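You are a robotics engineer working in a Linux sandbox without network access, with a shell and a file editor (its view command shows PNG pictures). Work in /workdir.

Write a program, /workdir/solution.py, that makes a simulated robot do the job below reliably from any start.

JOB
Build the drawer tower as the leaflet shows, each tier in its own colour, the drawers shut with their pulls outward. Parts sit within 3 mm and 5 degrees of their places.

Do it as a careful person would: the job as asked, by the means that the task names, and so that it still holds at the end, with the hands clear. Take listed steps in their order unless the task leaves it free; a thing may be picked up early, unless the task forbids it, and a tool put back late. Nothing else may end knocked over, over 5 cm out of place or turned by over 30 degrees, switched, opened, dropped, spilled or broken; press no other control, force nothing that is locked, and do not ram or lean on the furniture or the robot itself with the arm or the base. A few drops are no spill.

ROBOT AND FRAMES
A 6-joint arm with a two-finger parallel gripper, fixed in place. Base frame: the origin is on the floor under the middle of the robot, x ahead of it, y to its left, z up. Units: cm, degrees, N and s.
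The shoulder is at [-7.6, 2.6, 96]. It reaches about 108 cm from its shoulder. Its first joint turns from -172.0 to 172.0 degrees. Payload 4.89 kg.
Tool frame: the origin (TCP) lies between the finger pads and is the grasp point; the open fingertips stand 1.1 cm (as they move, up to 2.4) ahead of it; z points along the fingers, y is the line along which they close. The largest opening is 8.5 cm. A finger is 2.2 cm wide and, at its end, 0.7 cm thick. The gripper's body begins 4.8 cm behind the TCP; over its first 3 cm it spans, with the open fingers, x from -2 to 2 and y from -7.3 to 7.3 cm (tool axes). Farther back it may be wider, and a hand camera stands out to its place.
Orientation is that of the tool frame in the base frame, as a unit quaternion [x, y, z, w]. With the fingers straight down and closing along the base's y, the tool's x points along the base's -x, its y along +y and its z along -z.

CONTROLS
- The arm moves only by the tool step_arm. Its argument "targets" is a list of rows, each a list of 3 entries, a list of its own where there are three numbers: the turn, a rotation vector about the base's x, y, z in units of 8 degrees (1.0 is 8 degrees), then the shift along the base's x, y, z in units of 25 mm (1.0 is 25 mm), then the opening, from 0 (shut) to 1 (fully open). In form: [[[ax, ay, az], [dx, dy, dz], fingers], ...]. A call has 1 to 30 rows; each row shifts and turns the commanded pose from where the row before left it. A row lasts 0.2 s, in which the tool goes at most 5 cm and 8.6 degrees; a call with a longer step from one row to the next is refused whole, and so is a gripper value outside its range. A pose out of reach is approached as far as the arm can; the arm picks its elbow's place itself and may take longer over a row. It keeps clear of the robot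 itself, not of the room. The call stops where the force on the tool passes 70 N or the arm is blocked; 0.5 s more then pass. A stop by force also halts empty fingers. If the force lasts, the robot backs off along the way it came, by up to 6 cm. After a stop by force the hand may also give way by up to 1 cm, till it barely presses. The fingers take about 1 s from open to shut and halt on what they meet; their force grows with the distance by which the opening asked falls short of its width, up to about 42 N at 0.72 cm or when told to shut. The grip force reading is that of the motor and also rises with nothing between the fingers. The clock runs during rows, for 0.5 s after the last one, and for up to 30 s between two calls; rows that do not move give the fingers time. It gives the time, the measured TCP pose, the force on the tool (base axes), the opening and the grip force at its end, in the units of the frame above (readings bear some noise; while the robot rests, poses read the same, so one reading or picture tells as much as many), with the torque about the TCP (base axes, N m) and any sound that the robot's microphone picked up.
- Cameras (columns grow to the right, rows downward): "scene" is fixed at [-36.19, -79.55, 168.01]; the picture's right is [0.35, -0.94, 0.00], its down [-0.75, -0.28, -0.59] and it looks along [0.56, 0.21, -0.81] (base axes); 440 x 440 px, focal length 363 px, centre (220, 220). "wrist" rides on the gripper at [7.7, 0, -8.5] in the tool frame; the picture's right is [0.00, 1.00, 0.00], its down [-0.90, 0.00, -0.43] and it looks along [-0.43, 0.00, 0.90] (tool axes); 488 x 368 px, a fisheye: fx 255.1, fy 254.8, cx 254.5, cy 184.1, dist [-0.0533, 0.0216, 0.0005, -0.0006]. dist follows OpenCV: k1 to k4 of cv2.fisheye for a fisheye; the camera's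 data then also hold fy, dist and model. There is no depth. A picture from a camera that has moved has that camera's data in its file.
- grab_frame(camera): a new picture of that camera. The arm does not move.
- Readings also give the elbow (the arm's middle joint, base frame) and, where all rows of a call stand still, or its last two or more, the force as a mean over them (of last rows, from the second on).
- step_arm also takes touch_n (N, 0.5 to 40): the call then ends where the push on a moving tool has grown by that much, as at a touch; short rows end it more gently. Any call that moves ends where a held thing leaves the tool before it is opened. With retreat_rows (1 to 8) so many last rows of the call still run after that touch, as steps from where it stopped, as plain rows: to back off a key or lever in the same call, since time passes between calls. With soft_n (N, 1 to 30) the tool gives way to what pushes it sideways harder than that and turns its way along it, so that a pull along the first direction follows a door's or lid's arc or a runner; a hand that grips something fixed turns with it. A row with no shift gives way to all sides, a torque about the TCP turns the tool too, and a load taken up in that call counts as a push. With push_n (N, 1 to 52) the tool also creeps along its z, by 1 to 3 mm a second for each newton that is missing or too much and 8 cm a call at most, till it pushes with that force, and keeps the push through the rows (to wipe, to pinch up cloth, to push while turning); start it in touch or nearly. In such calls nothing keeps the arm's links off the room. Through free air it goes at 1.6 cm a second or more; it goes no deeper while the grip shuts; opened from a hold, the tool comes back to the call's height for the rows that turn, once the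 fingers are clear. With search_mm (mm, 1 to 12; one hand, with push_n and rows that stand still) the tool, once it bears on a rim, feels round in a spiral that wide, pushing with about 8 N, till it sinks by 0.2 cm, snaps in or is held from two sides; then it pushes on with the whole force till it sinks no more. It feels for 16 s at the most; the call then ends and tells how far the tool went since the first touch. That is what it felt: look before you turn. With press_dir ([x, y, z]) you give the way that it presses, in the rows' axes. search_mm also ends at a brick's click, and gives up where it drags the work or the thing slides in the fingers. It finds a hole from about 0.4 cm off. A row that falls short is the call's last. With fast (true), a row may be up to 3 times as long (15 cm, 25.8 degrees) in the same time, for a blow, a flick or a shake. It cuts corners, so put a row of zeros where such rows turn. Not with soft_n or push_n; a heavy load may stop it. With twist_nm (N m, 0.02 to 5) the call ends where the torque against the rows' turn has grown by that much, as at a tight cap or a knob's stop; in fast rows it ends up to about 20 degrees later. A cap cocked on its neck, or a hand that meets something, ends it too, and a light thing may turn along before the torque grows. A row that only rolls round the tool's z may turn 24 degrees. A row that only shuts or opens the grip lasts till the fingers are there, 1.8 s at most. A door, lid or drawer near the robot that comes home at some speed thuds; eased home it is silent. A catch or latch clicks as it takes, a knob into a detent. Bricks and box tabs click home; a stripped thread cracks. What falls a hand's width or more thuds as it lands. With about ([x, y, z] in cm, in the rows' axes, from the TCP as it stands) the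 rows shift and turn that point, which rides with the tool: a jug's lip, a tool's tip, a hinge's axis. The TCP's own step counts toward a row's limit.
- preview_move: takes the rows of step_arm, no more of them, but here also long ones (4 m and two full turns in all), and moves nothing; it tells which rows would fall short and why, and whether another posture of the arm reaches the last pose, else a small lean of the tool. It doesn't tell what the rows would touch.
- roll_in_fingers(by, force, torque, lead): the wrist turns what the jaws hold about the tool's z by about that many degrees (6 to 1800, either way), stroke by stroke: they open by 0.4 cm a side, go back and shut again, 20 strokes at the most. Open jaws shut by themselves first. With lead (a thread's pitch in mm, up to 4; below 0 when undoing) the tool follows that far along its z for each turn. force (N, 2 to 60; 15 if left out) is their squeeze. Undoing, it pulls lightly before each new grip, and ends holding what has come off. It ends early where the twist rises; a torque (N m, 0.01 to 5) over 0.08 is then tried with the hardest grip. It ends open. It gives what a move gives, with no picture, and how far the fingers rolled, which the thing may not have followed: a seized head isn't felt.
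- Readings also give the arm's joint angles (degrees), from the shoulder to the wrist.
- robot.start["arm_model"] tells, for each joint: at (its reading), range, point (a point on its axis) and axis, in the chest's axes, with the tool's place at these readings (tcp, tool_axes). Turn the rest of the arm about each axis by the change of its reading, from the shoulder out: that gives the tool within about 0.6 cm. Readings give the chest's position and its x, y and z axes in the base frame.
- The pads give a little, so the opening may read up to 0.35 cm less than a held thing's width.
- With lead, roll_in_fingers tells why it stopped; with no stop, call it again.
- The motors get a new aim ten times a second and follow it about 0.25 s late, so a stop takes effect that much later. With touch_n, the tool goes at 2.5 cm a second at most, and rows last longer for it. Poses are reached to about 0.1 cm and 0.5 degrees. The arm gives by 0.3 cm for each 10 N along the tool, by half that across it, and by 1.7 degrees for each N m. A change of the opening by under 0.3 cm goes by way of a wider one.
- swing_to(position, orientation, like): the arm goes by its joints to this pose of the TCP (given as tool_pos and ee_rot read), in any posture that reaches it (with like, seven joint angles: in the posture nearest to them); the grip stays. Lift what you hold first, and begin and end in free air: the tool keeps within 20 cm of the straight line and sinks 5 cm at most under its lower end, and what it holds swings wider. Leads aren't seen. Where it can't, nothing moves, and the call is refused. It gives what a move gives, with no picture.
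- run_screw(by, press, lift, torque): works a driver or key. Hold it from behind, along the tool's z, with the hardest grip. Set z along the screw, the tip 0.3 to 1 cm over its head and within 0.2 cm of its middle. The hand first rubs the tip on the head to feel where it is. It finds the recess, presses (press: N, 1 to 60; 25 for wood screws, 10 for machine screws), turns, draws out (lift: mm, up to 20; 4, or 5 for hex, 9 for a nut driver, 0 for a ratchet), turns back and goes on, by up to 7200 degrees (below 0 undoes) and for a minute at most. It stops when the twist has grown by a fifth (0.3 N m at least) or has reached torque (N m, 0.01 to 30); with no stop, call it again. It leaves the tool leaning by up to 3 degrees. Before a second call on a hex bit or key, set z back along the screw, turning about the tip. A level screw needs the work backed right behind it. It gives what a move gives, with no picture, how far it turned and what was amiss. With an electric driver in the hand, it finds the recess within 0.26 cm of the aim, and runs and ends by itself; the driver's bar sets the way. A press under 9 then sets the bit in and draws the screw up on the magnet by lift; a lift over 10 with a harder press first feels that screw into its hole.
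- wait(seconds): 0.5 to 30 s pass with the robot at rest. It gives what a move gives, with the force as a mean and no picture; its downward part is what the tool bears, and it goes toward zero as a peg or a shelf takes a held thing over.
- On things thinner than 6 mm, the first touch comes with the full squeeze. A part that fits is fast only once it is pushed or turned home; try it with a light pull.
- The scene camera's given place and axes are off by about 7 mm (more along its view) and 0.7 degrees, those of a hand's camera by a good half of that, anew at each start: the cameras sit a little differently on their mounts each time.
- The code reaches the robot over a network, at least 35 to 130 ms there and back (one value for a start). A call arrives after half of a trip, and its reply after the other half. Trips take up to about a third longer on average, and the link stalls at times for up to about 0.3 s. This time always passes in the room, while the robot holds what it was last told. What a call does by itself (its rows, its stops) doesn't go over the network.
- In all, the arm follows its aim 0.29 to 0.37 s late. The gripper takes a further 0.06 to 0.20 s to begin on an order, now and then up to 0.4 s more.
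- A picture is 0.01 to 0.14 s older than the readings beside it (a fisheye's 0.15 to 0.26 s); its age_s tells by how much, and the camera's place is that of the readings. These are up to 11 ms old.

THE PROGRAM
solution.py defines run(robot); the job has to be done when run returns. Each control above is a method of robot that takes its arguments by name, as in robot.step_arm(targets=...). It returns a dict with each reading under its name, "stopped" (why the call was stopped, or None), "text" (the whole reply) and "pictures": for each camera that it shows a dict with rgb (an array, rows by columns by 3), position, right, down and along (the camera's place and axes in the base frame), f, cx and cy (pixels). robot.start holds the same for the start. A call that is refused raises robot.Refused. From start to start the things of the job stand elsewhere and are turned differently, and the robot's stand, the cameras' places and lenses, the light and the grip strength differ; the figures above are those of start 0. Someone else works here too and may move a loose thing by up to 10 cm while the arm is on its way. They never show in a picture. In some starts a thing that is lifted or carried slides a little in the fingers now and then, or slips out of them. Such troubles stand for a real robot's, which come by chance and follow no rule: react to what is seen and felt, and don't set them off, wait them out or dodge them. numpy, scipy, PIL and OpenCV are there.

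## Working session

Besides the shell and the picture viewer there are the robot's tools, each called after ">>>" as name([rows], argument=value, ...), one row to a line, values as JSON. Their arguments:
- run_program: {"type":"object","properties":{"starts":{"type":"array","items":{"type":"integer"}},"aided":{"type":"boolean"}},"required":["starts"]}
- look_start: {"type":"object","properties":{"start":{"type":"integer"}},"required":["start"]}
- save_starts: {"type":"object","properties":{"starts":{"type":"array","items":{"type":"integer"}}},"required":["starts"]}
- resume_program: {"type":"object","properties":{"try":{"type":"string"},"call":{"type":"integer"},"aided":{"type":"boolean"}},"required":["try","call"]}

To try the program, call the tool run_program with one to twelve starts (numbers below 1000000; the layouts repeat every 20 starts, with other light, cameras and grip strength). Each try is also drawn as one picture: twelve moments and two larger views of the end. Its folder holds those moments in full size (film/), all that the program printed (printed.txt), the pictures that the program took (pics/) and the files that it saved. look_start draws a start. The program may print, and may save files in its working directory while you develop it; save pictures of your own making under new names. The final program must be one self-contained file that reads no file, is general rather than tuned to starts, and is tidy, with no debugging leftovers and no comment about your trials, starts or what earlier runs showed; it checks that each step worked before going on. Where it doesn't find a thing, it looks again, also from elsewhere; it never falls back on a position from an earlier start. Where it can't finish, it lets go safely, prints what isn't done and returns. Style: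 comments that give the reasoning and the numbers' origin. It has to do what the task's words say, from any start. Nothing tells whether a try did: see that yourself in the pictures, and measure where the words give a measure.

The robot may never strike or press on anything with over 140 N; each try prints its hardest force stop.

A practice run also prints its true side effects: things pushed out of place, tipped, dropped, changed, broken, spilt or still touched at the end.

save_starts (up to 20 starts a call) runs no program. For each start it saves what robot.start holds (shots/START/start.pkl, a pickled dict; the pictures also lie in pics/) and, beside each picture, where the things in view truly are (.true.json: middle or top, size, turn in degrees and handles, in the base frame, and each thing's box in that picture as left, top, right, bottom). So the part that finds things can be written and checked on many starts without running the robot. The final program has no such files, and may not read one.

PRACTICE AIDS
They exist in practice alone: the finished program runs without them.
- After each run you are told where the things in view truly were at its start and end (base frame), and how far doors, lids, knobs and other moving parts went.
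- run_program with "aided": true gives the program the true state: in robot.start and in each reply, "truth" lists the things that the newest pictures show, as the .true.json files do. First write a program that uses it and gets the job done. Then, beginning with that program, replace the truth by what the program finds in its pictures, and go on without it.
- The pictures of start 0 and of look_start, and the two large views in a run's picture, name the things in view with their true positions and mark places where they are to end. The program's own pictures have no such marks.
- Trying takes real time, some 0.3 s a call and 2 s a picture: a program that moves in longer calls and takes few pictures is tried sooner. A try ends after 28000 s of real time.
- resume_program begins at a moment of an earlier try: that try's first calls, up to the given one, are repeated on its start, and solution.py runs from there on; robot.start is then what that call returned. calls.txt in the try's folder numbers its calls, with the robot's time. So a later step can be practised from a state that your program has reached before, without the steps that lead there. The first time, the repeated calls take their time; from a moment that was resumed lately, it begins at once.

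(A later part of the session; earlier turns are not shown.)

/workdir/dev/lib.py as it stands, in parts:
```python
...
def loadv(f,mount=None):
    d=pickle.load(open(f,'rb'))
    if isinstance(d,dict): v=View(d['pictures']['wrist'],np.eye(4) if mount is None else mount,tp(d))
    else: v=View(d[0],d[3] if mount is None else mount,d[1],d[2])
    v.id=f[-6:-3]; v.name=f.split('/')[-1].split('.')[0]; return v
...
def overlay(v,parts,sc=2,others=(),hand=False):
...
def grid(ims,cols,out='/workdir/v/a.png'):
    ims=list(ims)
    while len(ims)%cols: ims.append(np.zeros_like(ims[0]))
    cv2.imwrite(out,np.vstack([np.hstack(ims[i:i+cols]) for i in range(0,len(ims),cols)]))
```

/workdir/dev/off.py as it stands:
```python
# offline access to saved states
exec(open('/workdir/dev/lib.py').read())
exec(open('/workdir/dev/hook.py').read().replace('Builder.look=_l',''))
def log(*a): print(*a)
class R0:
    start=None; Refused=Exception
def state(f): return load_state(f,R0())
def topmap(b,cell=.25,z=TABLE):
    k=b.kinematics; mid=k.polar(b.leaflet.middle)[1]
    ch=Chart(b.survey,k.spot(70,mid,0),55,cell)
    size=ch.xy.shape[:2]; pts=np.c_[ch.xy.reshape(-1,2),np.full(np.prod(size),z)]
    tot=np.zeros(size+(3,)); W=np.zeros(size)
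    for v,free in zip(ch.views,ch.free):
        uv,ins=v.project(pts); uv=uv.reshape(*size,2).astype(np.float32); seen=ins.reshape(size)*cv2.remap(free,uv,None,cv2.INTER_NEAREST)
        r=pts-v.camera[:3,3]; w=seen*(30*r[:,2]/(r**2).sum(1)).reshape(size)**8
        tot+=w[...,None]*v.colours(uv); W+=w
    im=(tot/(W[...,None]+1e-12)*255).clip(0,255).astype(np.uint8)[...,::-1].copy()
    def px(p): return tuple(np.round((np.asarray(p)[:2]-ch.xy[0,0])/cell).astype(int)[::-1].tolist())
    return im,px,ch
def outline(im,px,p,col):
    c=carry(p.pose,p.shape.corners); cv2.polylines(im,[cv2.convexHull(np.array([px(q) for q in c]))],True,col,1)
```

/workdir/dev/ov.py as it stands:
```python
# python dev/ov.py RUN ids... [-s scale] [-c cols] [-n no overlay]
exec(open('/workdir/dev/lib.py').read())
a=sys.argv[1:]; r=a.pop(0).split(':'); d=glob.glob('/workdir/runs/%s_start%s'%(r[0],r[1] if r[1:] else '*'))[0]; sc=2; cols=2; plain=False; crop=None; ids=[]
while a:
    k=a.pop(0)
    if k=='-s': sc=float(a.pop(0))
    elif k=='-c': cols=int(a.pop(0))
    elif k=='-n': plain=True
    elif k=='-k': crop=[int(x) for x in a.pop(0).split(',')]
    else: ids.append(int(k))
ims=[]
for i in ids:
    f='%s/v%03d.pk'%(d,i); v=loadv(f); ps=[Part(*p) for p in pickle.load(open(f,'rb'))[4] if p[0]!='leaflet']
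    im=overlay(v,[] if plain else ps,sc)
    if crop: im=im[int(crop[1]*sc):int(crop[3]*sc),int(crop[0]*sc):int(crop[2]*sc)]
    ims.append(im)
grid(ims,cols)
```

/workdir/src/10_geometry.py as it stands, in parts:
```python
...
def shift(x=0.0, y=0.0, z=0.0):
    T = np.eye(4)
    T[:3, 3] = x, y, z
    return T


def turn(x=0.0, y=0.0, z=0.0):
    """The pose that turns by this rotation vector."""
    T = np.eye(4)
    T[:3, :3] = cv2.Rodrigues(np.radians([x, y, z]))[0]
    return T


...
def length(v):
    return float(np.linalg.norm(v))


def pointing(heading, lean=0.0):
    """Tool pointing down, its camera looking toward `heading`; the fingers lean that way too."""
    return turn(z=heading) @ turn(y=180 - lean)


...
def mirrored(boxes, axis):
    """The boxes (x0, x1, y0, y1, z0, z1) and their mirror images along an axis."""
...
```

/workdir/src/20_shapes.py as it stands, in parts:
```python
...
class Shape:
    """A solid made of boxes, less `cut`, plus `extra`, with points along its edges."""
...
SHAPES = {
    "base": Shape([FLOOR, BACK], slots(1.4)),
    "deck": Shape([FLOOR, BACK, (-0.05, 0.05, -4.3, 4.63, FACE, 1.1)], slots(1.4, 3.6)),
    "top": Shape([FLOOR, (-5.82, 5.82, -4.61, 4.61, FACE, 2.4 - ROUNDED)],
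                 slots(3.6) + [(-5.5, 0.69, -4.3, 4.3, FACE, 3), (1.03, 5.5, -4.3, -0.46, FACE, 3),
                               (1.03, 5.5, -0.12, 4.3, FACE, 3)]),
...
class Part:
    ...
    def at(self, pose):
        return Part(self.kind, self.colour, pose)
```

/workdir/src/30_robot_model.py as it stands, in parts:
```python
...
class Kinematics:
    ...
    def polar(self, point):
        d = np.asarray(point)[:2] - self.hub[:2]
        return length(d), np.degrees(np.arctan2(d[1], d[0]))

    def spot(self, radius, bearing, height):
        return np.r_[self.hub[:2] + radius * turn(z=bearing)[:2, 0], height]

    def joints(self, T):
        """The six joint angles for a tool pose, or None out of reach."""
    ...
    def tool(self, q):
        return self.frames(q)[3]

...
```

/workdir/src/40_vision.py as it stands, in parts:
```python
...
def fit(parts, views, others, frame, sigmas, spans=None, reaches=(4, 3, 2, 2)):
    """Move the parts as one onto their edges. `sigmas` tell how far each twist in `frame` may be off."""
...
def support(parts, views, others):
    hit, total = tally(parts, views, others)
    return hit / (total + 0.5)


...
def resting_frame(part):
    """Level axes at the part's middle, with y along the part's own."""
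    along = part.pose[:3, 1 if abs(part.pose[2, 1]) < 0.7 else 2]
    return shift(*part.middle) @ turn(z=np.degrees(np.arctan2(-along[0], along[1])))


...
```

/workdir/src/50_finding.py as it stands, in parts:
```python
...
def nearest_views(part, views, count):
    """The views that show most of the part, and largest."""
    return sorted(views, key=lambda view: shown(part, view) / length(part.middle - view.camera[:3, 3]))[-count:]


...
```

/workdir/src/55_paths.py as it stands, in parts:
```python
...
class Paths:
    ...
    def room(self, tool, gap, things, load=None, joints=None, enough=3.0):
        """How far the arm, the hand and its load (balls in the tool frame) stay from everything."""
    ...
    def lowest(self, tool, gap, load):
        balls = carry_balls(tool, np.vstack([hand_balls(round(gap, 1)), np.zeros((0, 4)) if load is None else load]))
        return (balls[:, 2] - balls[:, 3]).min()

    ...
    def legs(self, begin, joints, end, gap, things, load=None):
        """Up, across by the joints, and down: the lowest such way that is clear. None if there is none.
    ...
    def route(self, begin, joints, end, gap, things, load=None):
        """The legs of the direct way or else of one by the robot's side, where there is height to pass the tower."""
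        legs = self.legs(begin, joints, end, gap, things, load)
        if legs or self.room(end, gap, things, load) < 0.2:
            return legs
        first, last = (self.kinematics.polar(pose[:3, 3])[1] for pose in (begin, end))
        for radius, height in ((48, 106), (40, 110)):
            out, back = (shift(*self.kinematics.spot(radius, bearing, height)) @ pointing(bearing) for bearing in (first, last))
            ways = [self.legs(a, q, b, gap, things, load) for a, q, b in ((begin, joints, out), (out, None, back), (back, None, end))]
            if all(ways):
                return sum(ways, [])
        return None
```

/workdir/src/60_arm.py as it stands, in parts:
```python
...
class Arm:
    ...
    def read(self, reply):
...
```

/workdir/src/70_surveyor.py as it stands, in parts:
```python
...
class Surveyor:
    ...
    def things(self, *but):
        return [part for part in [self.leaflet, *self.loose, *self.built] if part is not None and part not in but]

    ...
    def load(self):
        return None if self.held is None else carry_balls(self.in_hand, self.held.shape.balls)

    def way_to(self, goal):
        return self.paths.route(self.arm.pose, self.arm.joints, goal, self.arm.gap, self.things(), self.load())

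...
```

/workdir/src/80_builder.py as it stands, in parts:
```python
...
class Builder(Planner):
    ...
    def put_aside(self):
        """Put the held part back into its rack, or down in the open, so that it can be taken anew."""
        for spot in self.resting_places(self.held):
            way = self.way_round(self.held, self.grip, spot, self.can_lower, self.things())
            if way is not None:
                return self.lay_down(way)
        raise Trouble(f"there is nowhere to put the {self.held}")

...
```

```bash
cd /workdir && sed -n '121,250p' runs/028_start3/log.txt | grep -v "^  refit.*\(side\|drawer\|cup\)" | cut -c1-150 | head -100; python dev/ov.py 028:14 97 98 101 121 -s 1.6
```

```text
  lifted 0.29 [-0.01 -0.07  0.  ] 455.2
  held 51 yellow divider 0.88 0.9  [ 0.04 -0.01 -0.8   0.02  9.97 -0.  ]
  held 52 yellow divider 0.74 0.7  [ 0.02  0.   -0.22  0.07 -0.45  0.02]
  track 52 pink base [0.71 0.73] [ 0.04 -0.01  0.14]  [0.06 0.   0.16]
  track 52 pink wide drawer [0.95 0.94] [-0.04  0.02 -0.4 ]  [-0.    0.   -0.04]
  seat [ 0.01  0.01  4.23 -0.08  0.47  0.2 ] 0.29
  held 53 yellow divider 0.75 0.71  [ 0.02  0.   -0.21  0.07 -0.36  0.02]
  seat [-0.03  0.02  4.24 -0.1   0.08  0.17] 0.29
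  held 54 yellow divider 0.75 0.71  [ 0.02 -0.   -0.21  0.05 -0.41  0.02]
  seat [-0.08 -0.05  4.16 -0.1   0.11  0.22] 0.29
  held 55 yellow divider 0.76 0.72  [ 0.01  0.   -0.23  0.01 -0.33 -0.03]
  seat [-0.05 -0.03  3.96 -0.1   0.21  0.34] 0.29
  held 56 yellow divider 0.75 0.74  [ 0.03  0.   -0.2   0.04 -0.35  0.01]
  seat [-0.03  0.07  4.25  0.28 -0.42 -0.18] 0.29
  held 57 yellow divider 0.73 0.74  [ 0.03 -0.   -0.21  0.07 -0.45  0.  ]
  seat [ 0.    0.07  3.87  0.26 -0.29  0.42] 0.29
  held 58 yellow divider 0.78 0.74  [ 0.01  0.   -0.2  -0.01 -0.31 -0.01]
  held 59 yellow divider 0.76 0.75  [ 0.01 -0.   -0.21  0.   -0.3  -0.02]
  track 59 pink base [0.73 0.72] [0.03 0.03 0.38]  [ 0.   -0.    0.03]
  track 59 pink wide drawer [0.94 0.93] [-0.05 -0.01 -0.2 ]  [-0.   -0.   -0.02]
  seat [ 0.06 -0.04  4.15  0.03 -0.29  0.19] 0.29
  held 60 yellow divider 0.76 0.75  [ 0.02 -0.   -0.2   0.   -0.27  0.01]
  seat [-0.01 -0.01  3.92 -0.42  0.24  0.22] 0.29
  held 61 yellow divider 0.76 0.74  [ 0.02 -0.   -0.2   0.03 -0.28  0.  ]
  seat [ 0.02  0.03  3.98 -0.46 -0.07 -0.16] 0.29
  held 62 yellow divider 0.75 0.7  [ 0.01  0.   -0.21  0.02 -0.33  0.02]
  seat [-0.01  0.04  3.72  0.08  0.15  0.45] 0.29
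  held 63 yellow divider 0.76 0.73  [ 0.02 -0.   -0.18  0.03 -0.45 -0.04]
  seat [-0.06  0.04  3.7   0.09  0.19 -0.13] 0.29
  held 64 yellow divider 0.73 0.71  [ 0.01  0.   -0.2  -0.01 -0.36 -0.01]
  seat [ 0.02 -0.06  3.56  0.11  0.09 -0.15] 0.29
  held 65 yellow divider 0.75 0.72  [ 0.02 -0.   -0.19 -0.01 -0.26  0.01]
  held 66 yellow divider 0.74 0.71  [ 0.01  0.   -0.2  -0.02 -0.26  0.  ]
  track 66 pink base [0.76 0.74] [0.01 0.02 0.12]  [-0.   -0.    0.01]
  track 66 pink wide drawer [0.95 0.96] [-0.    0.02 -0.08]  [-0.  0. -0.]
  seat [ 0.05  0.06  3.7   0.08 -0.43  0.34] 0.29
  held 67 yellow divider 0.73 0.72  [ 0.02 -0.   -0.18  0.01 -0.37 -0.01]
  seat [ 0.02  0.06  3.69  0.11  0.1  -0.24] 0.29
  held 68 yellow divider 0.74 0.72  [ 0.02 -0.   -0.17  0.   -0.37  0.  ]
  seat [ 0.15 -0.01  3.66  0.11  0.12 -0.25] 0.29
  held 69 yellow divider 0.73 0.73  [ 0.02 -0.   -0.19 -0.01 -0.39  0.01]
  seat [-0.03  0.01  3.69  0.11  0.13 -0.24] 0.29
  held 70 yellow divider 0.73 0.73  [ 0.01 -0.   -0.18  0.   -0.41  0.01]
  seat [-0.01 -0.02  3.72  0.    0.12 -0.22] 0.29
  held 71 yellow divider 0.74 0.7  [ 0.01 -0.   -0.18  0.01 -0.35 -0.01]
  seat [ 0.06  0.09  3.7   0.12  0.11 -0.1 ] 0.29
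  held 72 yellow divider 0.73 0.73  [ 0.01  0.   -0.17 -0.02 -0.37  0.01]
  seat [ 0.07 -0.02  3.67  0.03  0.   -0.25] 0.29
  held 73 yellow divider 0.77 0.7  [ 0.02 -0.   -0.18 -0.   -0.38  0.  ]
  seat [ 0.04  0.04  3.33  0.01  0.09 -0.22] 0.29
  held 74 yellow divider 0.77 0.73  [ 0.01  0.   -0.18 -0.02 -0.35  0.01]
  seat [ 0.06 -0.05  3.33  0.03  0.01 -0.25] 0.29
  held 75 yellow divider 0.76 0.71  [ 0.02  0.   -0.16  0.   -0.36  0.01]
  seat [ 0.02  0.02  3.34 -0.24  0.19 -0.12] 0.29
  held 76 yellow divider 0.75 0.7  [ 0.01  0.   -0.17 -0.01 -0.37  0.  ]
TROUBLE the yellow divider does not go in call 441 643.5
  held 77 yellow divider 0.74 0.74  [ 0.01 -0.   -0.2  -0.03 -0.41 -0.02]
  seat [ 0.02  0.07  1.   -0.19  0.15 -0.09] 0.29
  held 78 yellow divider 0.8 0.88 MOVED [ 0.03 -0.   -0.21  0.11 -0.66 -0.  ]
  seat [-0.02  0.05 -0.14 -0.01 -0.09  0.21] 0.29
  refit 82 blue top 0.97 45.4 [-0.    0.02  0.    0.    0.   -0.02]
around [ 45.98 -58.65  77.  ] 3 lacking []
search: lacking []
plan yellow divider 2.0 [-83.88  47.94  78.36 137.49 106.68  55.43] [-70.39  38.7   95.96 148.35  75.28 -46.22]
  refit 83 yellow divider 0.89 0.0 [ 0.08  0.08 -0.    0.   -0.    0.57]
  gripped 0.28 33.6 [ 0.59 -0.46  0.14] [ 0.06  0.05  0.06  0.04 -0.03  0.05]
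  lifted 0.28 [-0.1   0.29  0.1 ] 709.4
  held 84 yellow divider 0.88 0.91  [-0.01 -0.02 -1.77  0.03 -0.02 -0.21]
  held 85 yellow divider 0.74 0.69  [ 0.   -0.   -0.16 -0.11 -0.04 -0.01]
  track 85 pink base [0.75 0.75] [0.02 0.01 0.05]  [ 0.   -0.    0.02]
  track 85 pink wide drawer [0.91 0.91] [ 0.    0.   -0.03]  [0.   0.   0.01]
  seat [-0.07 -0.09  4.46  0.25 -0.23 -0.13] 0.28
  held 86 yellow divider 0.76 0.7  [ 0.    0.   -0.16  0.02 -0.07  0.  ]
  seat [ 0.02 -0.05  4.46  0.25 -0.19 -0.2 ] 0.28
  held 87 yellow divider 0.77 0.71  [ 0.   -0.   -0.29  0.11 -0.16  0.03]
  seat [-0.05  0.12  4.75  0.48 -0.14  0.09] 0.28
  held 88 yellow divider 0.7 0.73  [ 0.   -0.01 -0.28  0.25 -0.13 -0.  ]
  seat [ 0.06  0.04  4.75  0.28 -0.22  0.16] 0.28
  held 89 yellow divider 0.72 0.72  [ 0.   -0.01 -0.42  0.06 -0.24 -0.14]
  seat [ 0.11  0.13  4.7   0.4  -0.18  0.19] 0.28
  held 90 yellow divider 0.7 0.67  [ 0.   -0.02 -0.72  0.16 -0.04 -0.15]
  seat [ 0.14  0.2   4.68  0.4  -0.29  0.31] 0.28
  held 91 yellow divider 0.68 0.66  [ 0.01 -0.03 -0.74  0.26 -0.09 -0.26]
  held 92 yellow divider 0.72 0.69  [ 0.   -0.01 -0.2   0.1  -0.17 -0.14]
  track 92 pink base [0.77 0.76] [-0.   -0.01  0.01]  [-0. -0.  0.]
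  track 92 pink wide drawer [0.87 0.87] [-0.   -0.02 -0.08]  [ 0. -0. -0.]
  seat [ 0.02 -0.04  4.36  0.43 -0.3   0.11] 0.28
  held 93 yellow divider 0.71 0.7  [ 0.   -0.01 -0.16  0.06 -0.11 -0.09]
  seat [-0.01 -0.14  2.92 -0.32 -0.06 -0.14] 0.28
  held 94 yellow divider 0.63 0.59  [ 0.   -0.03 -0.27  0.08 -0.28 -0.35]
  seat [-0.03  0.01  3.21 -0.21  0.05 -0.15] 0.28
  held 95 yellow divider 0.67 0.65  [ 0.01  0.01 -0.23  0.15  0.03  0.31]
  seat [ 0.05  0.01  2.83  0.31 -0.   -0.28] 0.28
  held 96 yellow divider 0.63 0.66  [ 0.01  0.01 -0.12  0.04  0.08  0.25]
  seat [-0.14  0.08  3.16  0.28 -0.    0.09] 0.28
  held 97 yellow divider 0.64 0.65  [ 0.01  0.01 -0.07  0.16  0.3   0.19]
  seat [0.02 0.07 2.82 0.28 0.09 0.36] 0.28
  held 98 yellow divider 0.63 0.62  [ 0.   -0.04 -0.19  0.15 -0.27 -0.58]
  held 99 yellow divider 0.61 0.61  [ 0.   -0.02 -0.1   0.04 -0.13 -0.25]
  track 99 pink base [0.42 0.89] [ 0.04 -0.04 -0.03] MOVED [0.1  0.52 2.58]
```

View /workdir/v/a.png

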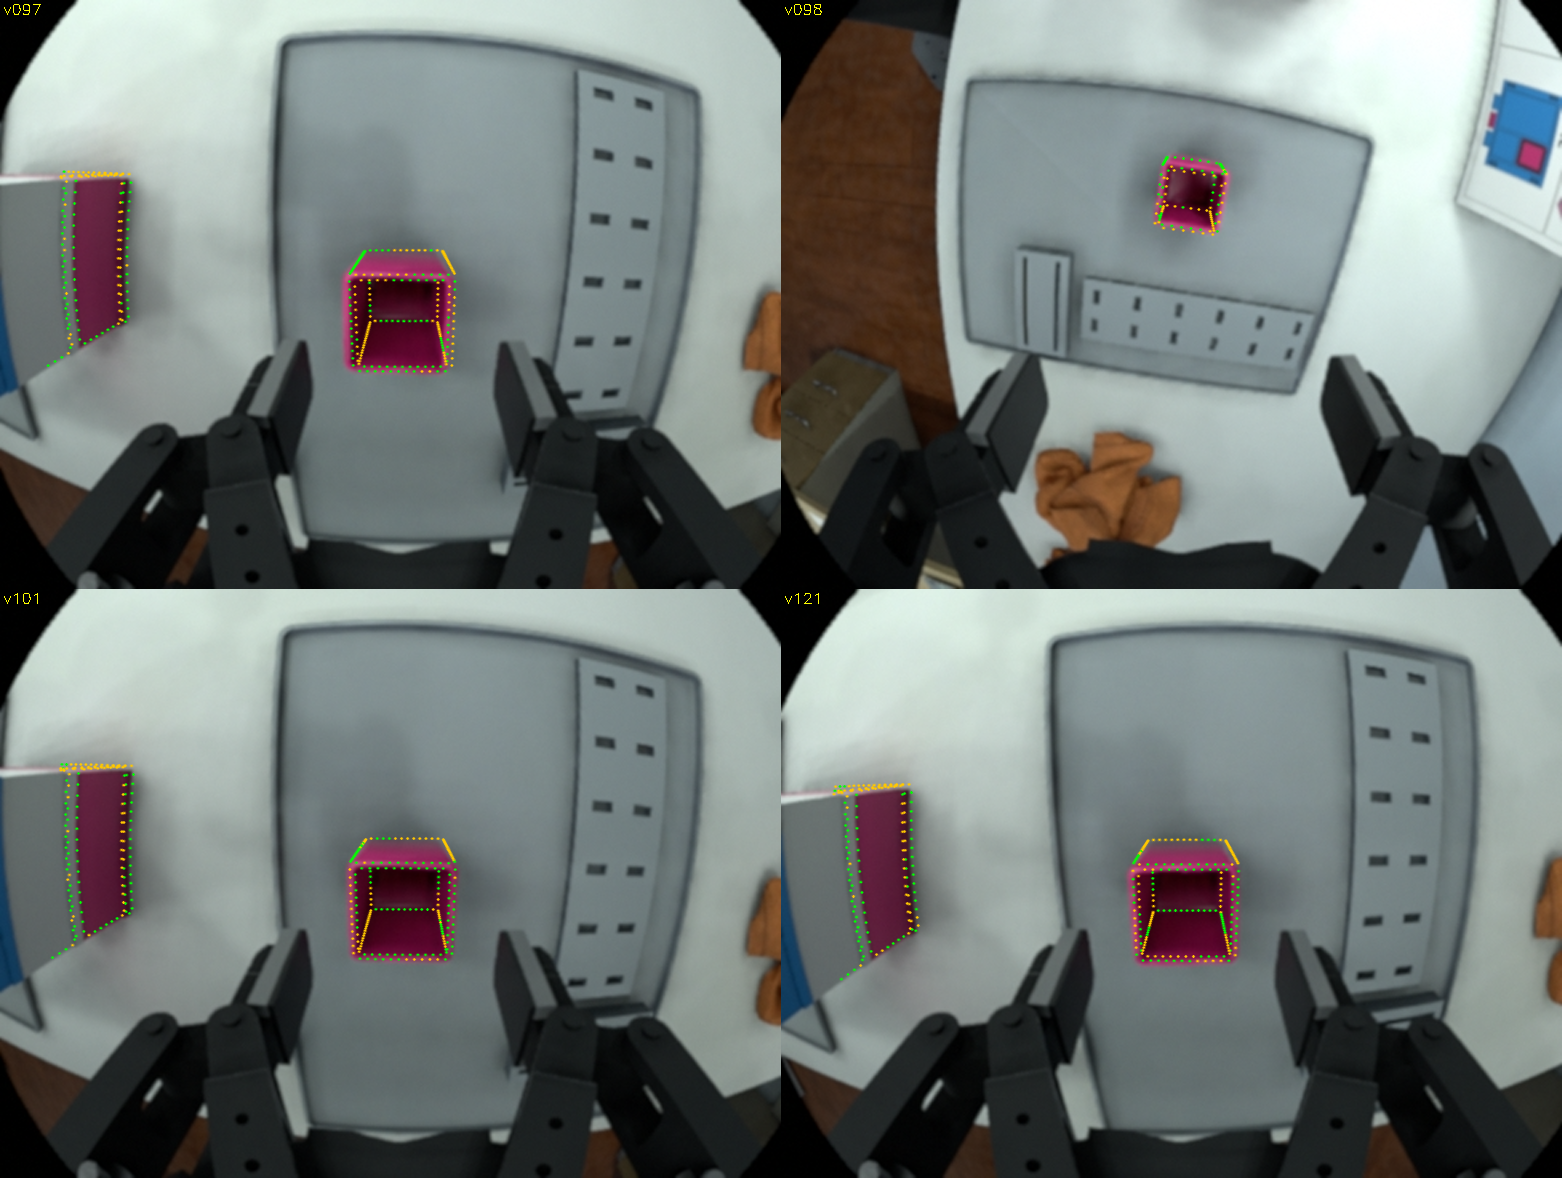

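```bash
cd /workdir && python dev/ov.py 028:3 51 52 84 85 89 91 -s 2.6 -c 3 -k 130,60,380,330
```

```text
(no output)
```

View /workdir/v/a.png

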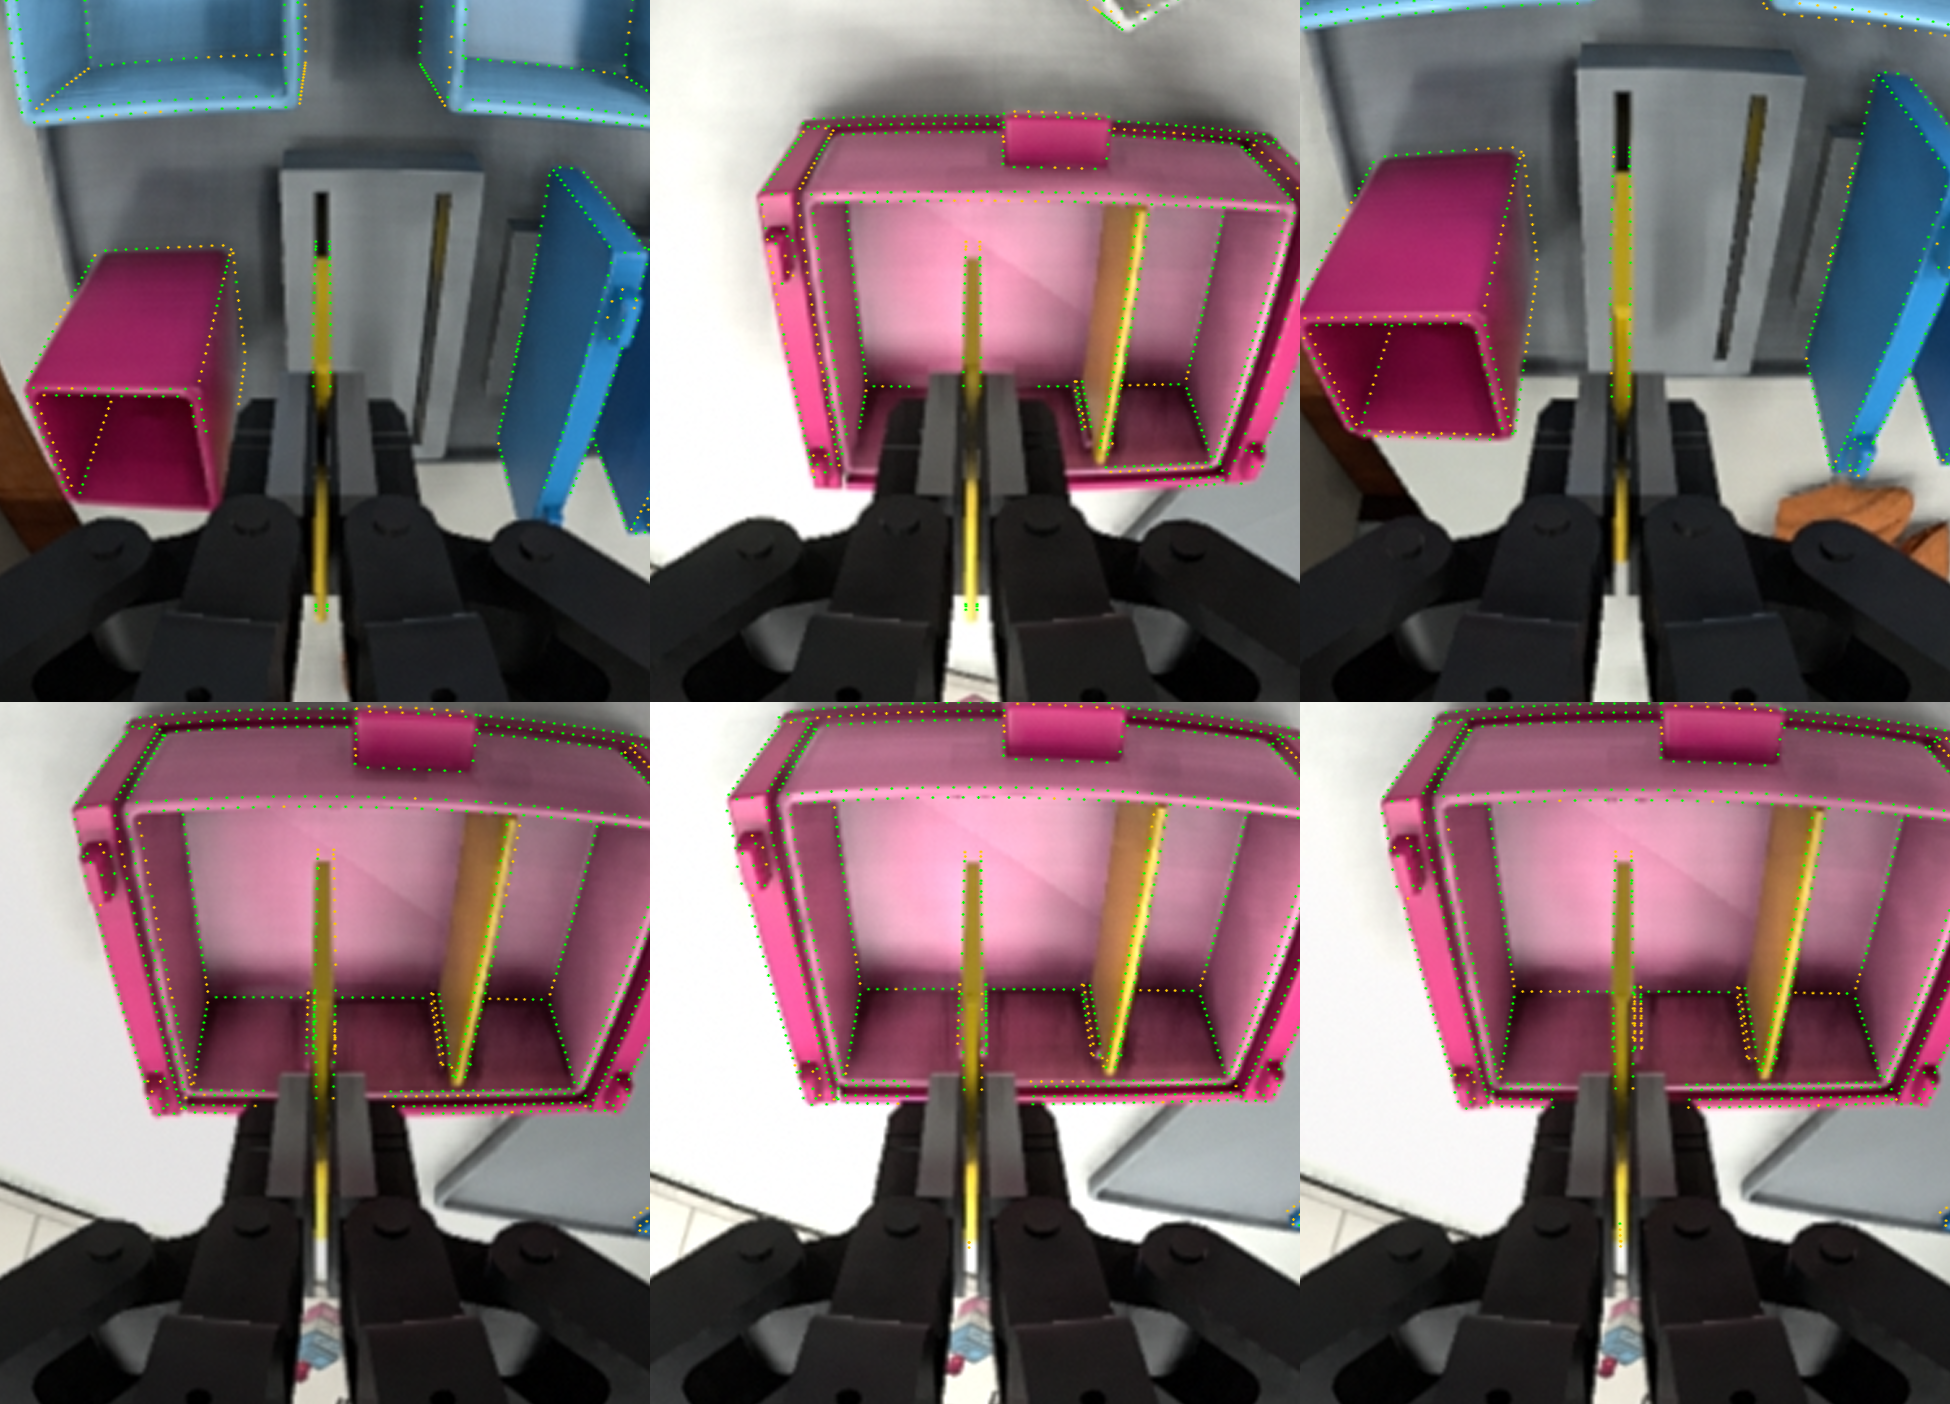

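```bash
cd /workdir && grep -v "track\|^place" runs/028_start0/log.txt | cut -c1-150 | grep -v "^  held.*  \[" | tail -62; cat > dev/t31.py <<'X'
__name__='x'
exec(open('/workdir/dev/sim.py').read())
b=state('runs/028_start0/t140.st'); P=b.paths; k=b.kinematics
print(b.arm.pose[:3,3],b.arm.joints,k.joints(b.arm.pose),b.arm.gap,k.polar(b.arm.pose[:3,3]),P.room(b.arm.pose,b.arm.gap,b.things(),b.load(),b.arm.joints))
for rise,back in itertools.product((0,2,4,7,10,14),(0,8)):
    inward=-turn(z=k.polar(b.arm.pose[:3,3])[1])[:3,0]
    top=shift(*(inward*back+[0,0,rise]))@b.arm.pose
    print(rise,back,k.joints(top),round(P.lowest(top,b.arm.gap,b.load()),1),round(P.room(top,b.arm.gap,b.things(),b.load()),1))
X
python dev/t31.py
```

```text
  lifted 0.87 [0.03 0.45 0.11] 463.2
  seat [-0.08  0.11  0.01  0.08  0.1   0.2 ] 0.87
  check 49 white side 0.72 [ 0.01 -0.06  0.   -0.25 -0.13  0.06]
STEP 8 ('side', 'white') 487.7 call 301
plan white side 1.0 [-91.54  72.66  25.23 105.2   96.85  42.93] [-80.62  35.55  89.31 133.3   84.62 -32.29]
  refit 50 white side 0.92 0.0 [ 0.11  0.02 -0.   -0.    0.   -0.51]
  gripped 0.93 42.0 [-0.65  0.41  0.16] [ 0.02 -0.06 -0.02 -0.56  0.07 -0.3 ]
  lifted 0.87 [-0.28  0.48 -0.19] 511.1
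  seat [-0.02  0.   -0.02 -0.07  0.02  0.1 ] 0.87
  check 53 white side 0.79 [-0.01 -0.02  0.02 -0.21  0.41  0.41]
STEP 9 ('deck', 'blue') 530.9 call 329
plan blue deck 0.0 [-45.89  43.96  81.14 125.1   90.     3.92] [-72.27  39.89  71.14 111.03  90.    65.7 ]
  refit 54 blue deck 0.96 53.0 [ 0.04 -0.01  0.01 -0.   -0.   -0.06]
  gripped 0.41 38.3 [-0.16  0.39  0.36] [ 0.02 -0.07 -0.19  0.05  0.1   0.17]
  lifted 0.41 [ 0.03 -0.19 -1.36] 547.6
  seat [0.12 0.01 0.02 0.01 0.28 0.05] 0.41
  check 58 blue deck 0.91 [ 0.02  0.   -0.01  0.02  0.37 -0.05]
STEP 10 ('side', 'blue') 571.5 call 353
plan blue side 0.0 [-98.96  60.49  47.59 108.08  90.    35.93] [-68.94  31.69  83.86 115.56  90.   -21.14]
  refit 59 blue side 0.88 0.0 [ 0.06  0.04  0.   -0.    0.    0.06]
  gripped 0.9 41.5 [ 0.97 -1.02  0.15] [-0.11  0.13  0.2  -0.03  0.36  0.02]
  lifted 0.9 [0.04 0.03 0.21] 587.9
  seat [-0.09  0.02 -0.01 -0.13  0.12  0.03] 0.9
  check 62 blue side 0.87 [-0.05  0.02  0.01  0.14  0.23 -0.  ]
STEP 11 ('side', 'blue') 606.5 call 374
plan blue side 0.0 [-97.03  65.43  37.69 103.12  90.    37.64] [-78.65  35.95  76.79 112.74  90.   -30.69]
  refit 63 blue side 0.88 0.0 [ 0.04 -0.    0.   -0.    0.   -0.25]
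  gripped 0.88 42.0 [-0.2  -0.13 -0.01] [ 0.04  0.03 -0.16 -0.15  0.06 -0.05]
  lifted 0.88 [ 0.36  0.15 -0.43] 624.5
  seat [ 0.04  0.06 -0.01 -0.1  -0.07  0.12] 0.88
  check 66 blue side 0.86 [ 0.06  0.05 -0.01  0.23  0.03 -0.03]
STEP 12 ('top', 'blue') 643.2 call 396
plan blue top 0.0 [ -62.36   26.04  116.55  142.59   90.   -102.53] [-74.1   33.5   75.09 108.59  90.   -26.32]
  refit 67 blue top 0.95 34.7 [ 0.    0.01  0.02  0.    0.   -0.  ]
  gripped 0.31 37.4 [-0.34  0.12  0.49] [ 0.02 -0.07  0.16  0.07  0.15  0.08]
  lifted 0.31 [ 0.15  0.44 -1.36] 663.3
  seat [-0.02 -0.06 -0.02  0.06 -0.01  0.15] 0.31
  check 71 blue top 0.95 [-0.    0.   -0.01  0.09  0.21  0.04]
STEP 13 ('small drawer', 'white') 691.1 call 424
  refit 72 white small drawer 0.83 14.8 [ 0.07  0.06  0.02 -0.    0.   -0.75]
  gripped 5.78 41.0 [ 0.15 -0.06  0.02] [-0.01  0.05 -0.   -0.16 -0.2  -0.08]
  lifted 5.78 [ 0.14  0.11 -0.63] 709.1
  refit 75 white small drawer 0.95 17.0 [ 0.05  0.04  0.02  0.   -0.    0.07]
STEP 13 ('small drawer', 'white') 731.3 call 445
plan white small drawer 1.5 [-65.28  21.63 129.74 160.98  87.21 -16.07] [-74.56  29.72 101.49 140.18  85.55 -26.21]
  refit 76 white small drawer 0.91 26.7 [-0.   -0.02  0.01 -0.   -0.   -0.03]
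  gripped 5.8 40.7 [0.19 0.01 0.31] [ 0.01  0.04  0.09  0.01 -0.04  0.14]
  lifted 5.8 [-0.19  0.11 -0.42] 745.1
  slid True [-0.04 -3.31  0.23 -0.1  -0.17  0.19] [-0.2 -0.6  0.2]
  pushed  0.01 [-0.5  1.   0.5]
  check 80 white small drawer 0.8 [ 0.11  0.   -0.02  0.52  0.15 -0.13]
STEP 14 ('small drawer', 'white') 791.2 call 481
  refit 81 white small drawer 0.77 9.9 [ 0.06 -0.04  0.   -0.    0.    0.19]
  gripped 0.26 36.5 [ 0.11  0.21 -0.05] [ 0.15 -0.01  0.04 -0.15  0.05 -0.28]
  lifted 0.26 [-0.12  0.23 -0.16] 810.1
TROUBLE there is no clear way for the arm call 492 810.1
TROUBLE there is no clear way for the arm call 492 810.1
TROUBLE there is no clear way for the arm call 492 810.1
TROUBLE there is no clear way for the arm call 492 810.1
TROUBLE there is no clear way for the arm call 492 810.1
TROUBLE there is no clear way for the arm call 492 810.1
TROUBLE there is no clear way for the arm call 492 810.1
[ 27.9  -98.08  83.67] [-81.8  78.6  17.8 123.4 103.6  24.6] [-81.8   78.45  18.06 123.56 103.6   24.73] 0.26 (100.48702144520306, np.float64(-77.4038884257154)) 1.9524062427841844
0 0 [-81.8   78.45  18.06 123.56 103.6   24.73] 78.0 2.0
0 8 [-82.24  60.72  54.55 142.42 103.4   24.34] 78.0 -1.3
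2 0 [-81.8   77.59  16.9  121.54 103.6   24.73] 80.0 1.9
2 8 [-82.24  59.35  54.12 140.62 103.4   24.34] 80.0 -0.5
4 0 [-81.8   77.02  15.14 119.22 103.6   24.73] 82.0 1.9
4 8 [-82.24  58.07  53.52 138.74 103.4   24.34] 82.0 0.2
7 0 [-81.8   77.03  10.73 114.82 103.6   24.73] 85.0 1.9
7 8 [-82.24  56.33  52.29 135.76 103.4   24.34] 85.0 1.5
10 0 None 88.0 -inf
10 8 [-82.24  54.81  50.63 132.59 103.4   24.34] 88.0 2.8
14 0 None 92.0 -inf
14 8 [-82.24  53.19  47.71 128.05 103.4   24.34] 92.0 3.0
```

```bash
cd /workdir && cat > dev/t31.py <<'X'
__name__='x'
exec(open('/workdir/dev/sim.py').read())
b=state('runs/028_start0/t140.st'); P=b.paths; k=b.kinematics
A=(b.arm.gap,b.things(),b.load())
def go(goal,legs=None):
    print('goal',goal[:3,3],k.joints(goal),P.room(goal,*A),P.lowest(goal,A[0],A[2]))
    first,last=(k.polar(p[:3,3])[1] for p in (b.arm.pose,goal))
    for radius, height in ((48, 106), (40, 110)):
        out, back = (shift(*k.spot(radius, bearing, height)) @ pointing(bearing) for bearing in (first, last))
        print([P.legs(a,q,c,*A) is not None for a,q,c in ((b.arm.pose,b.arm.joints,out),(out,None,back),(back,None,goal))],k.joints(out),P.room(out,*A))
        q0=k.joints(shift(*(-turn(z=first)[:3,0]*8+[0,0,14]))@b.arm.pose)
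        for s in np.linspace(0,1,12):
            q=q0+(k.joints(out)-q0)*s; print('   ',k.tool(q)[:3,3],round(P.room(k.tool(q),*A,q),1),[(str(t),round(P.room(k.tool(q),A[0],[t],A[2],q),1)) for t in A[1] if P.room(k.tool(q),A[0],[t],A[2],q)<2][:2])
    raise SystemExit
b.go=go; b.put_aside()
X
python dev/t31.py
```

```text
goal [ 39.47 -36.46  83.63] [-48.82  21.46 120.82 142.15 120.27  90.02] 3.0 78.0
[False, True, True] [-93.61  -3.   105.15 102.15  90.   -16.21] 3.0
    [ 26.16 -90.27  97.67] 3.0 []
    [ 24.66 -87.49  99.59] 3.0 []
    [ 23.25 -84.39 101.32] 3.0 []
    [ 21.93 -80.98 102.85] 1.7 [('white leaflet', np.float64(1.7)), ('blue small drawer', np.float64(1.7))]
    [ 20.72 -77.32 104.15] 0.0 [('white leaflet', np.float64(0.0)), ('blue small drawer', np.float64(0.0))]
    [ 19.64 -73.41 105.21] -1.4 [('white leaflet', np.float64(-1.4)), ('blue small drawer', np.float64(-1.4))]
    [ 18.71 -69.29 106.02] -1.8 [('white leaflet', np.float64(-1.8)), ('blue small drawer', np.float64(-1.8))]
    [ 17.93 -65.   106.57] 1.6 [('white leaflet', np.float64(1.6)), ('blue small drawer', np.float64(1.6))]
    [ 17.31 -60.58 106.85] 3.0 []
    [ 16.85 -56.05 106.85] 3.0 []
    [ 16.57 -51.47 106.56] 3.0 []
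    [ 16.46 -46.85 106.  ] 3.0 []
[False, True, True] [-96.98 -15.57 109.59  94.02  90.   -19.57] 3.0
    [ 26.16 -90.27  97.67] 3.0 []
    [ 24.14 -87.11 100.71] 3.0 []
    [ 22.25 -83.49 103.45] 1.6 [('white leaflet', np.float64(1.6)), ('blue small drawer', np.float64(1.6))]
    [ 20.51 -79.45 105.84] -1.3 [('white leaflet', np.float64(-1.3)), ('blue small drawer', np.float64(-1.3))]
    [ 18.96 -75.04 107.86] -3.7 [('white leaflet', np.float64(-3.7)), ('blue small drawer', np.float64(-3.7))]
    [ 17.62 -70.32 109.48] -1.8 [('white leaflet', np.float64(-1.8)), ('blue small drawer', np.float64(-1.8))]
    [ 16.51 -65.35 110.68] 2.4 []
    [ 15.64 -60.2  111.44] 3.0 []
    [ 15.03 -54.92 111.75] 3.0 []
    [ 14.67 -49.6  111.62] 3.0 []
    [ 14.57 -44.28 111.03] 3.0 []
    [ 14.71 -39.05 110.  ] 3.0 []
```

```bash
cd /workdir && python - <<'X'
p='src/55_paths.py'; s=open(p).read()
old=s[s.index('        first, last = (self.kinematics.polar(pose[:3, 3])[1]'):]
new='''
        def inward(pose):
            bearing = self.kinematics.polar(pose[:3, 3])[1]
            return [shift(*self.kinematics.spot(radius, bearing + aside, height)) @ pointing(bearing)
                    for aside, radius, height in itertools.product((0, 10), (48, 56), (104, 97, 91))]

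        first = next(filter(None, (self.legs(begin, joints, via, gap, things, load) for via in inward(begin))), None)
        via = next((via for via in inward(end) if self.legs(via, None, end, gap, things, load)), None)
        across = first and via is not None and self.legs(first[-1][-1], None, via, gap, things, load)
        return across and first + across + self.legs(via, None, end, gap, things, load) or None


'''
s=s.replace(old,new)
open(p,'w').write(s)
X
cat > dev/t31.py <<'X'
__name__='x'
exec(open('/workdir/dev/sim.py').read())
b=state('runs/028_start0/t140.st'); P=b.paths; k=b.kinematics
def go(goal,legs=None):
    t=time.time(); print([l[-1][:3,3] for l in b.way_to(goal)],time.time()-t)
    raise SystemExit
b.go=go; b.put_aside()
X
python dev/t31.py
cat > dev/t32.py <<'X'
exec(open('/workdir/dev/lib.py').read())
def log(*a): pass
V=[loadv('runs/028_start14/v%03d.pk'%i) for i in (97,98,99,100,121)]
p0=[Part(*p) for p in pickle.load(open('runs/028_start14/v121.pk','rb'))[4] if p[0]=='cup'][0]
for o,i,h in [(2.05,1.84,6.17),(2.1,1.84,6.17),(2.1,1.9,6.17),(2.1,1.93,6.17),(2.13,1.9,6.17),(2.08,1.88,6.17),(2.1,1.9,6.1),(2.1,1.9,6.25)]:
    SHAPES['cup']=Shape([(-o,o,-o,o,0,h)],[(-i,i,-i,i,.25,7)]); out=[]
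    p=Part('cup','pink',p0.pose); fit([p],V,[],resting_frame(p),(.5,.5,.02,1e-3,1e-3,3),(.4,.4,0,0,0,3))
    for v in V:
        q=p.at(p.pose); fit([q],[v],[],resting_frame(q),(.5,.5,.02,1e-3,1e-3,3),(.6,.6,0,0,0,3)); out.append((round(support([q],[v],[]),2),round(length(q.middle-p.middle),2)))
    print(o,i,h,p.middle,round(support([p],V,[]),2),np.array(out).T.tolist())
SHAPES['cup']=Shape([(-2.1,2.1,-2.1,2.1,0,6.17)],[(-1.9,1.9,-1.9,1.9,.25,7)]); p=Part('cup','pink',p0.pose); fit([p],V,[],resting_frame(p),(.5,.5,.02,1e-3,1e-3,3),(.4,.4,0,0,0,3))
grid([overlay(v,[p],6)[130*6:260*6,195*6:315*6] for v in (V[0],V[4])],2)
X
python dev/t32.py
```

```text
[array([ 27.9 , -98.08,  88.14]), array([ 26.16, -90.27, 102.67]), array([ 16.46, -46.85,  95.  ]), array([ 16.46, -46.85, 104.  ]), array([ 38.46, -35.36, 104.  ]), array([ 39.47, -36.46,  90.63]), array([ 39.47, -36.46,  83.63])] 4.665893793106079
2.05 1.84 6.17 [ 24.84 -66.45  78.61] 0.65 [[0.56, 0.75, 0.82, 0.71, 0.53], [0.02, 0.07, 0.11, 0.1, 0.01]]
2.1 1.84 6.17 [ 24.92 -66.44  78.64] 0.76 [[0.78, 0.73, 0.78, 0.67, 0.78], [0.03, 0.01, 0.03, 0.06, 0.03]]
2.1 1.9 6.17 [ 24.89 -66.43  78.59] 0.74 [[0.7, 0.8, 0.83, 0.66, 0.75], [0.01, 0.16, 0.11, 0.19, 0.01]]
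2.1 1.93 6.17 [ 24.84 -66.42  78.58] 0.62 [[0.53, 0.78, 0.77, 0.55, 0.53], [0.17, 0.1, 0.26, 0.23, 0.18]]
2.13 1.9 6.17 [ 24.89 -66.42  78.58] 0.74 [[0.75, 0.81, 0.76, 0.65, 0.75], [0.01, 0.12, 0.08, 0.25, 0.01]]
2.08 1.88 6.17 [ 24.89 -66.43  78.61] 0.73 [[0.71, 0.74, 0.83, 0.54, 0.67], [0.02, 0.07, 0.1, 0.11, 0.01]]
2.1 1.9 6.1 [ 24.87 -66.41  78.57] 0.72 [[0.71, 0.81, 0.78, 0.54, 0.71], [0.01, 0.16, 0.21, 0.19, 0.01]]
2.1 1.9 6.25 [ 24.91 -66.44  78.62] 0.76 [[0.75, 0.82, 0.78, 0.64, 0.76], [0.01, 0.12, 0.11, 0.11, 0.0]]
```

View /workdir/v/a.png

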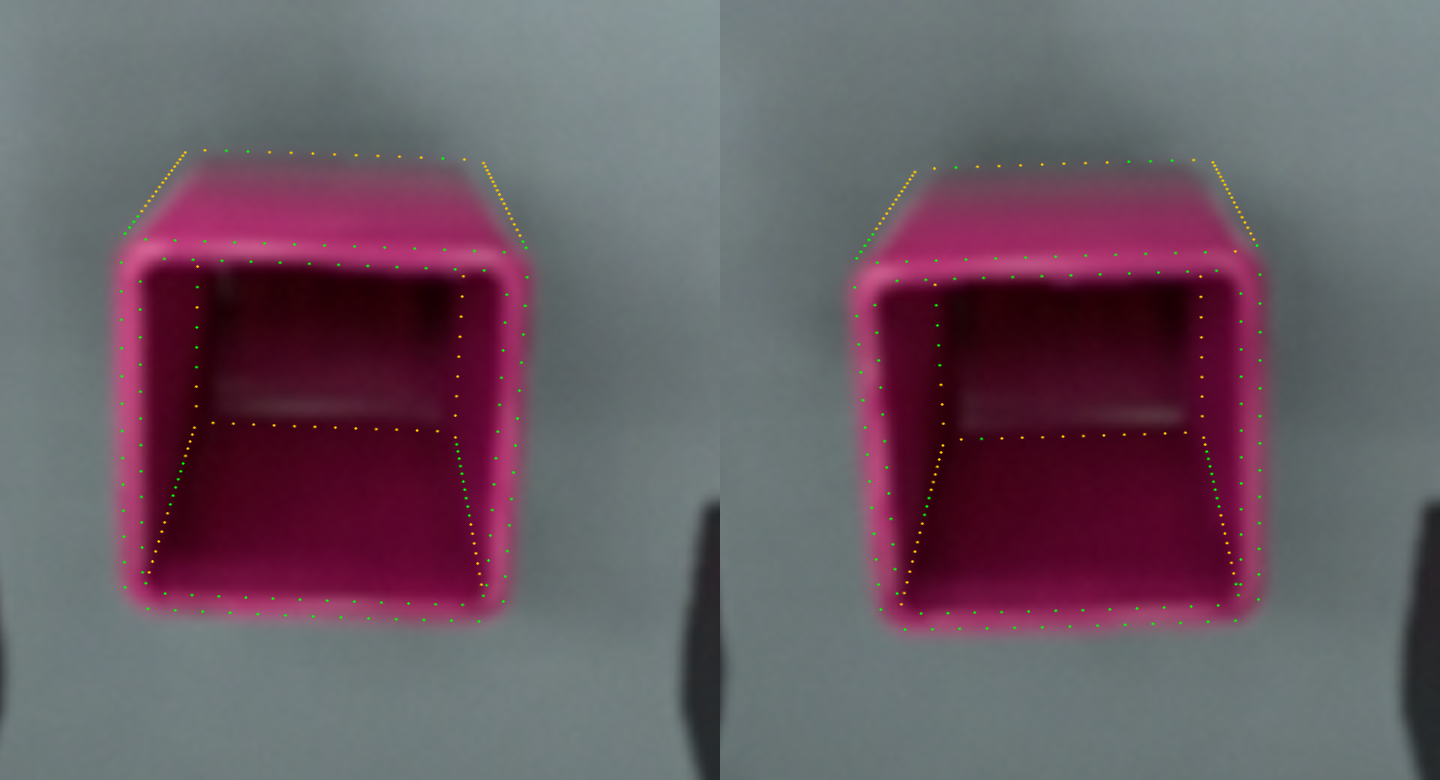

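```bash
cd /workdir && cat > dev/t32.py <<'X'
exec(open('/workdir/dev/lib.py').read())
def log(*a): pass
V=[loadv('runs/028_start14/v%03d.pk'%i) for i in (97,98,99,100,121)]
p0=[Part(*p) for p in pickle.load(open('runs/028_start14/v121.pk','rb'))[4] if p[0]=='cup'][0]
sets=[(V,p0.pose,[])]
exec(open('/workdir/dev/off.py').read())
def log(*a): pass
for n in (6,7,8,11,13,14):
    b=state('st2/%d.st'%n); c=[p for p in b.loose if p.kind=='cup'][0]; sets.append((nearest_views(c,b.survey,4),c.pose,b.things(c)))
for o,i,h,c in [(2.05,1.84,6.17,0),(2.1,1.85,6.17,0),(2.1,1.85,6.17,.2),(2.1,1.85,6.17,.14),(2.08,1.85,6.17,0),(2.1,1.85,6.22,0)]:
    SHAPES['cup']=Shape([(-o,o,-o,o,0,h)],[(-i,i,-i,i,.25,7)]+(mirrored(mirrored([(o-c,3,o-c,3,-1,7)],0),1) if c else [])); out=[]; al=[]
    for V,pose,ot in sets:
      p=Part('cup','pink',pose); fit([p],V,ot,resting_frame(p),(.5,.5,.02,1e-3,1e-3,3),(.4,.4,0,0,0,3)); al.append(support([p],V,ot))
      if not ot:
       for v in V:
        q=p.at(p.pose); fit([q],[v],[],resting_frame(q),(.5,.5,.02,1e-3,1e-3,3),(.6,.6,0,0,0,3)); out.append((round(support([q],[v],[]),2),round(length(q.middle-p.middle),2)))
    print(o,i,h,c,np.array(al),np.array(out).T.tolist())
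X
python dev/t32.py; cat shots/3/pics/000_scene.true.json | head -c 900
```

```text
2.05 1.84 6.17 0 [0.65 0.78 0.76 0.81 0.84 0.87 0.78] [[0.56, 0.75, 0.82, 0.71, 0.53], [0.02, 0.07, 0.11, 0.1, 0.01]]
2.1 1.85 6.17 0 [0.76 0.73 0.67 0.69 0.81 0.78 0.7 ] [[0.77, 0.68, 0.77, 0.73, 0.78], [0.03, 0.01, 0.02, 0.06, 0.02]]
2.1 1.85 6.17 0.2 [0.8  0.78 0.74 0.77 0.79 0.82 0.73] [[0.82, 0.7, 0.77, 0.74, 0.83], [0.03, 0.21, 0.03, 0.05, 0.02]]
2.1 1.85 6.17 0.14 [0.79 0.79 0.74 0.74 0.8  0.81 0.73] [[0.8, 0.73, 0.79, 0.7, 0.81], [0.03, 0.02, 0.03, 0.05, 0.02]]
2.08 1.85 6.17 0 [0.74 0.74 0.7  0.77 0.81 0.82 0.72] [[0.7, 0.8, 0.82, 0.62, 0.71], [0.03, 0.06, 0.09, 0.1, 0.02]]
2.1 1.85 6.22 0 [0.77 0.71 0.67 0.69 0.8  0.77 0.66] [[0.78, 0.66, 0.77, 0.71, 0.79], [0.02, 0.02, 0.03, 0.04, 0.02]]
{"time_s": 0.0, "things": [{"name": "tower base", "centre": [54.1, -67.6, 77.8], "size": [14.3, 10.0, 5.5], "yaw": 111.0, "tilt": 0, "foot_top_z": [75.0, 80.5], "box": [135, 189, 205, 250]}, {"name": "side panel", "centre": [35.1, -96.1, 78.6], "size": [0.9, 10.0, 6.0], "yaw": 129.0, "tilt": 0, "foot_top_z": [75.6, 81.6], "box": [193, 128, 214, 157]}, {"name": "side panel", "centre": [32.8, -93.3, 78.6], "size": [0.9, 10.0, 6.0], "yaw": 129.0, "tilt": 0, "foot_top_z": [75.6, 81.6], "box": [204, 130, 224, 160]}, {"name": "wide drawer", "centre": [67.2, -51.2, 77.6], "size": [12.0, 10.7, 4.2], "yaw": -46.0, "tilt": 0, "foot_top_z": [75.5, 79.7], "box": [88, 253, 166, 315]}, {"name": "divider", "centre": [21.6, -79.5, 77.3], "size": [0.3, 8.6, 3.7], "yaw": 129.0, "tilt": 0, "foot_top_z": [75.5, 79.2], "box": [263, 152, 277, 174]}, {"name": "divider", "centre": [19.7, -77.1, 77.3], "size": [
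```

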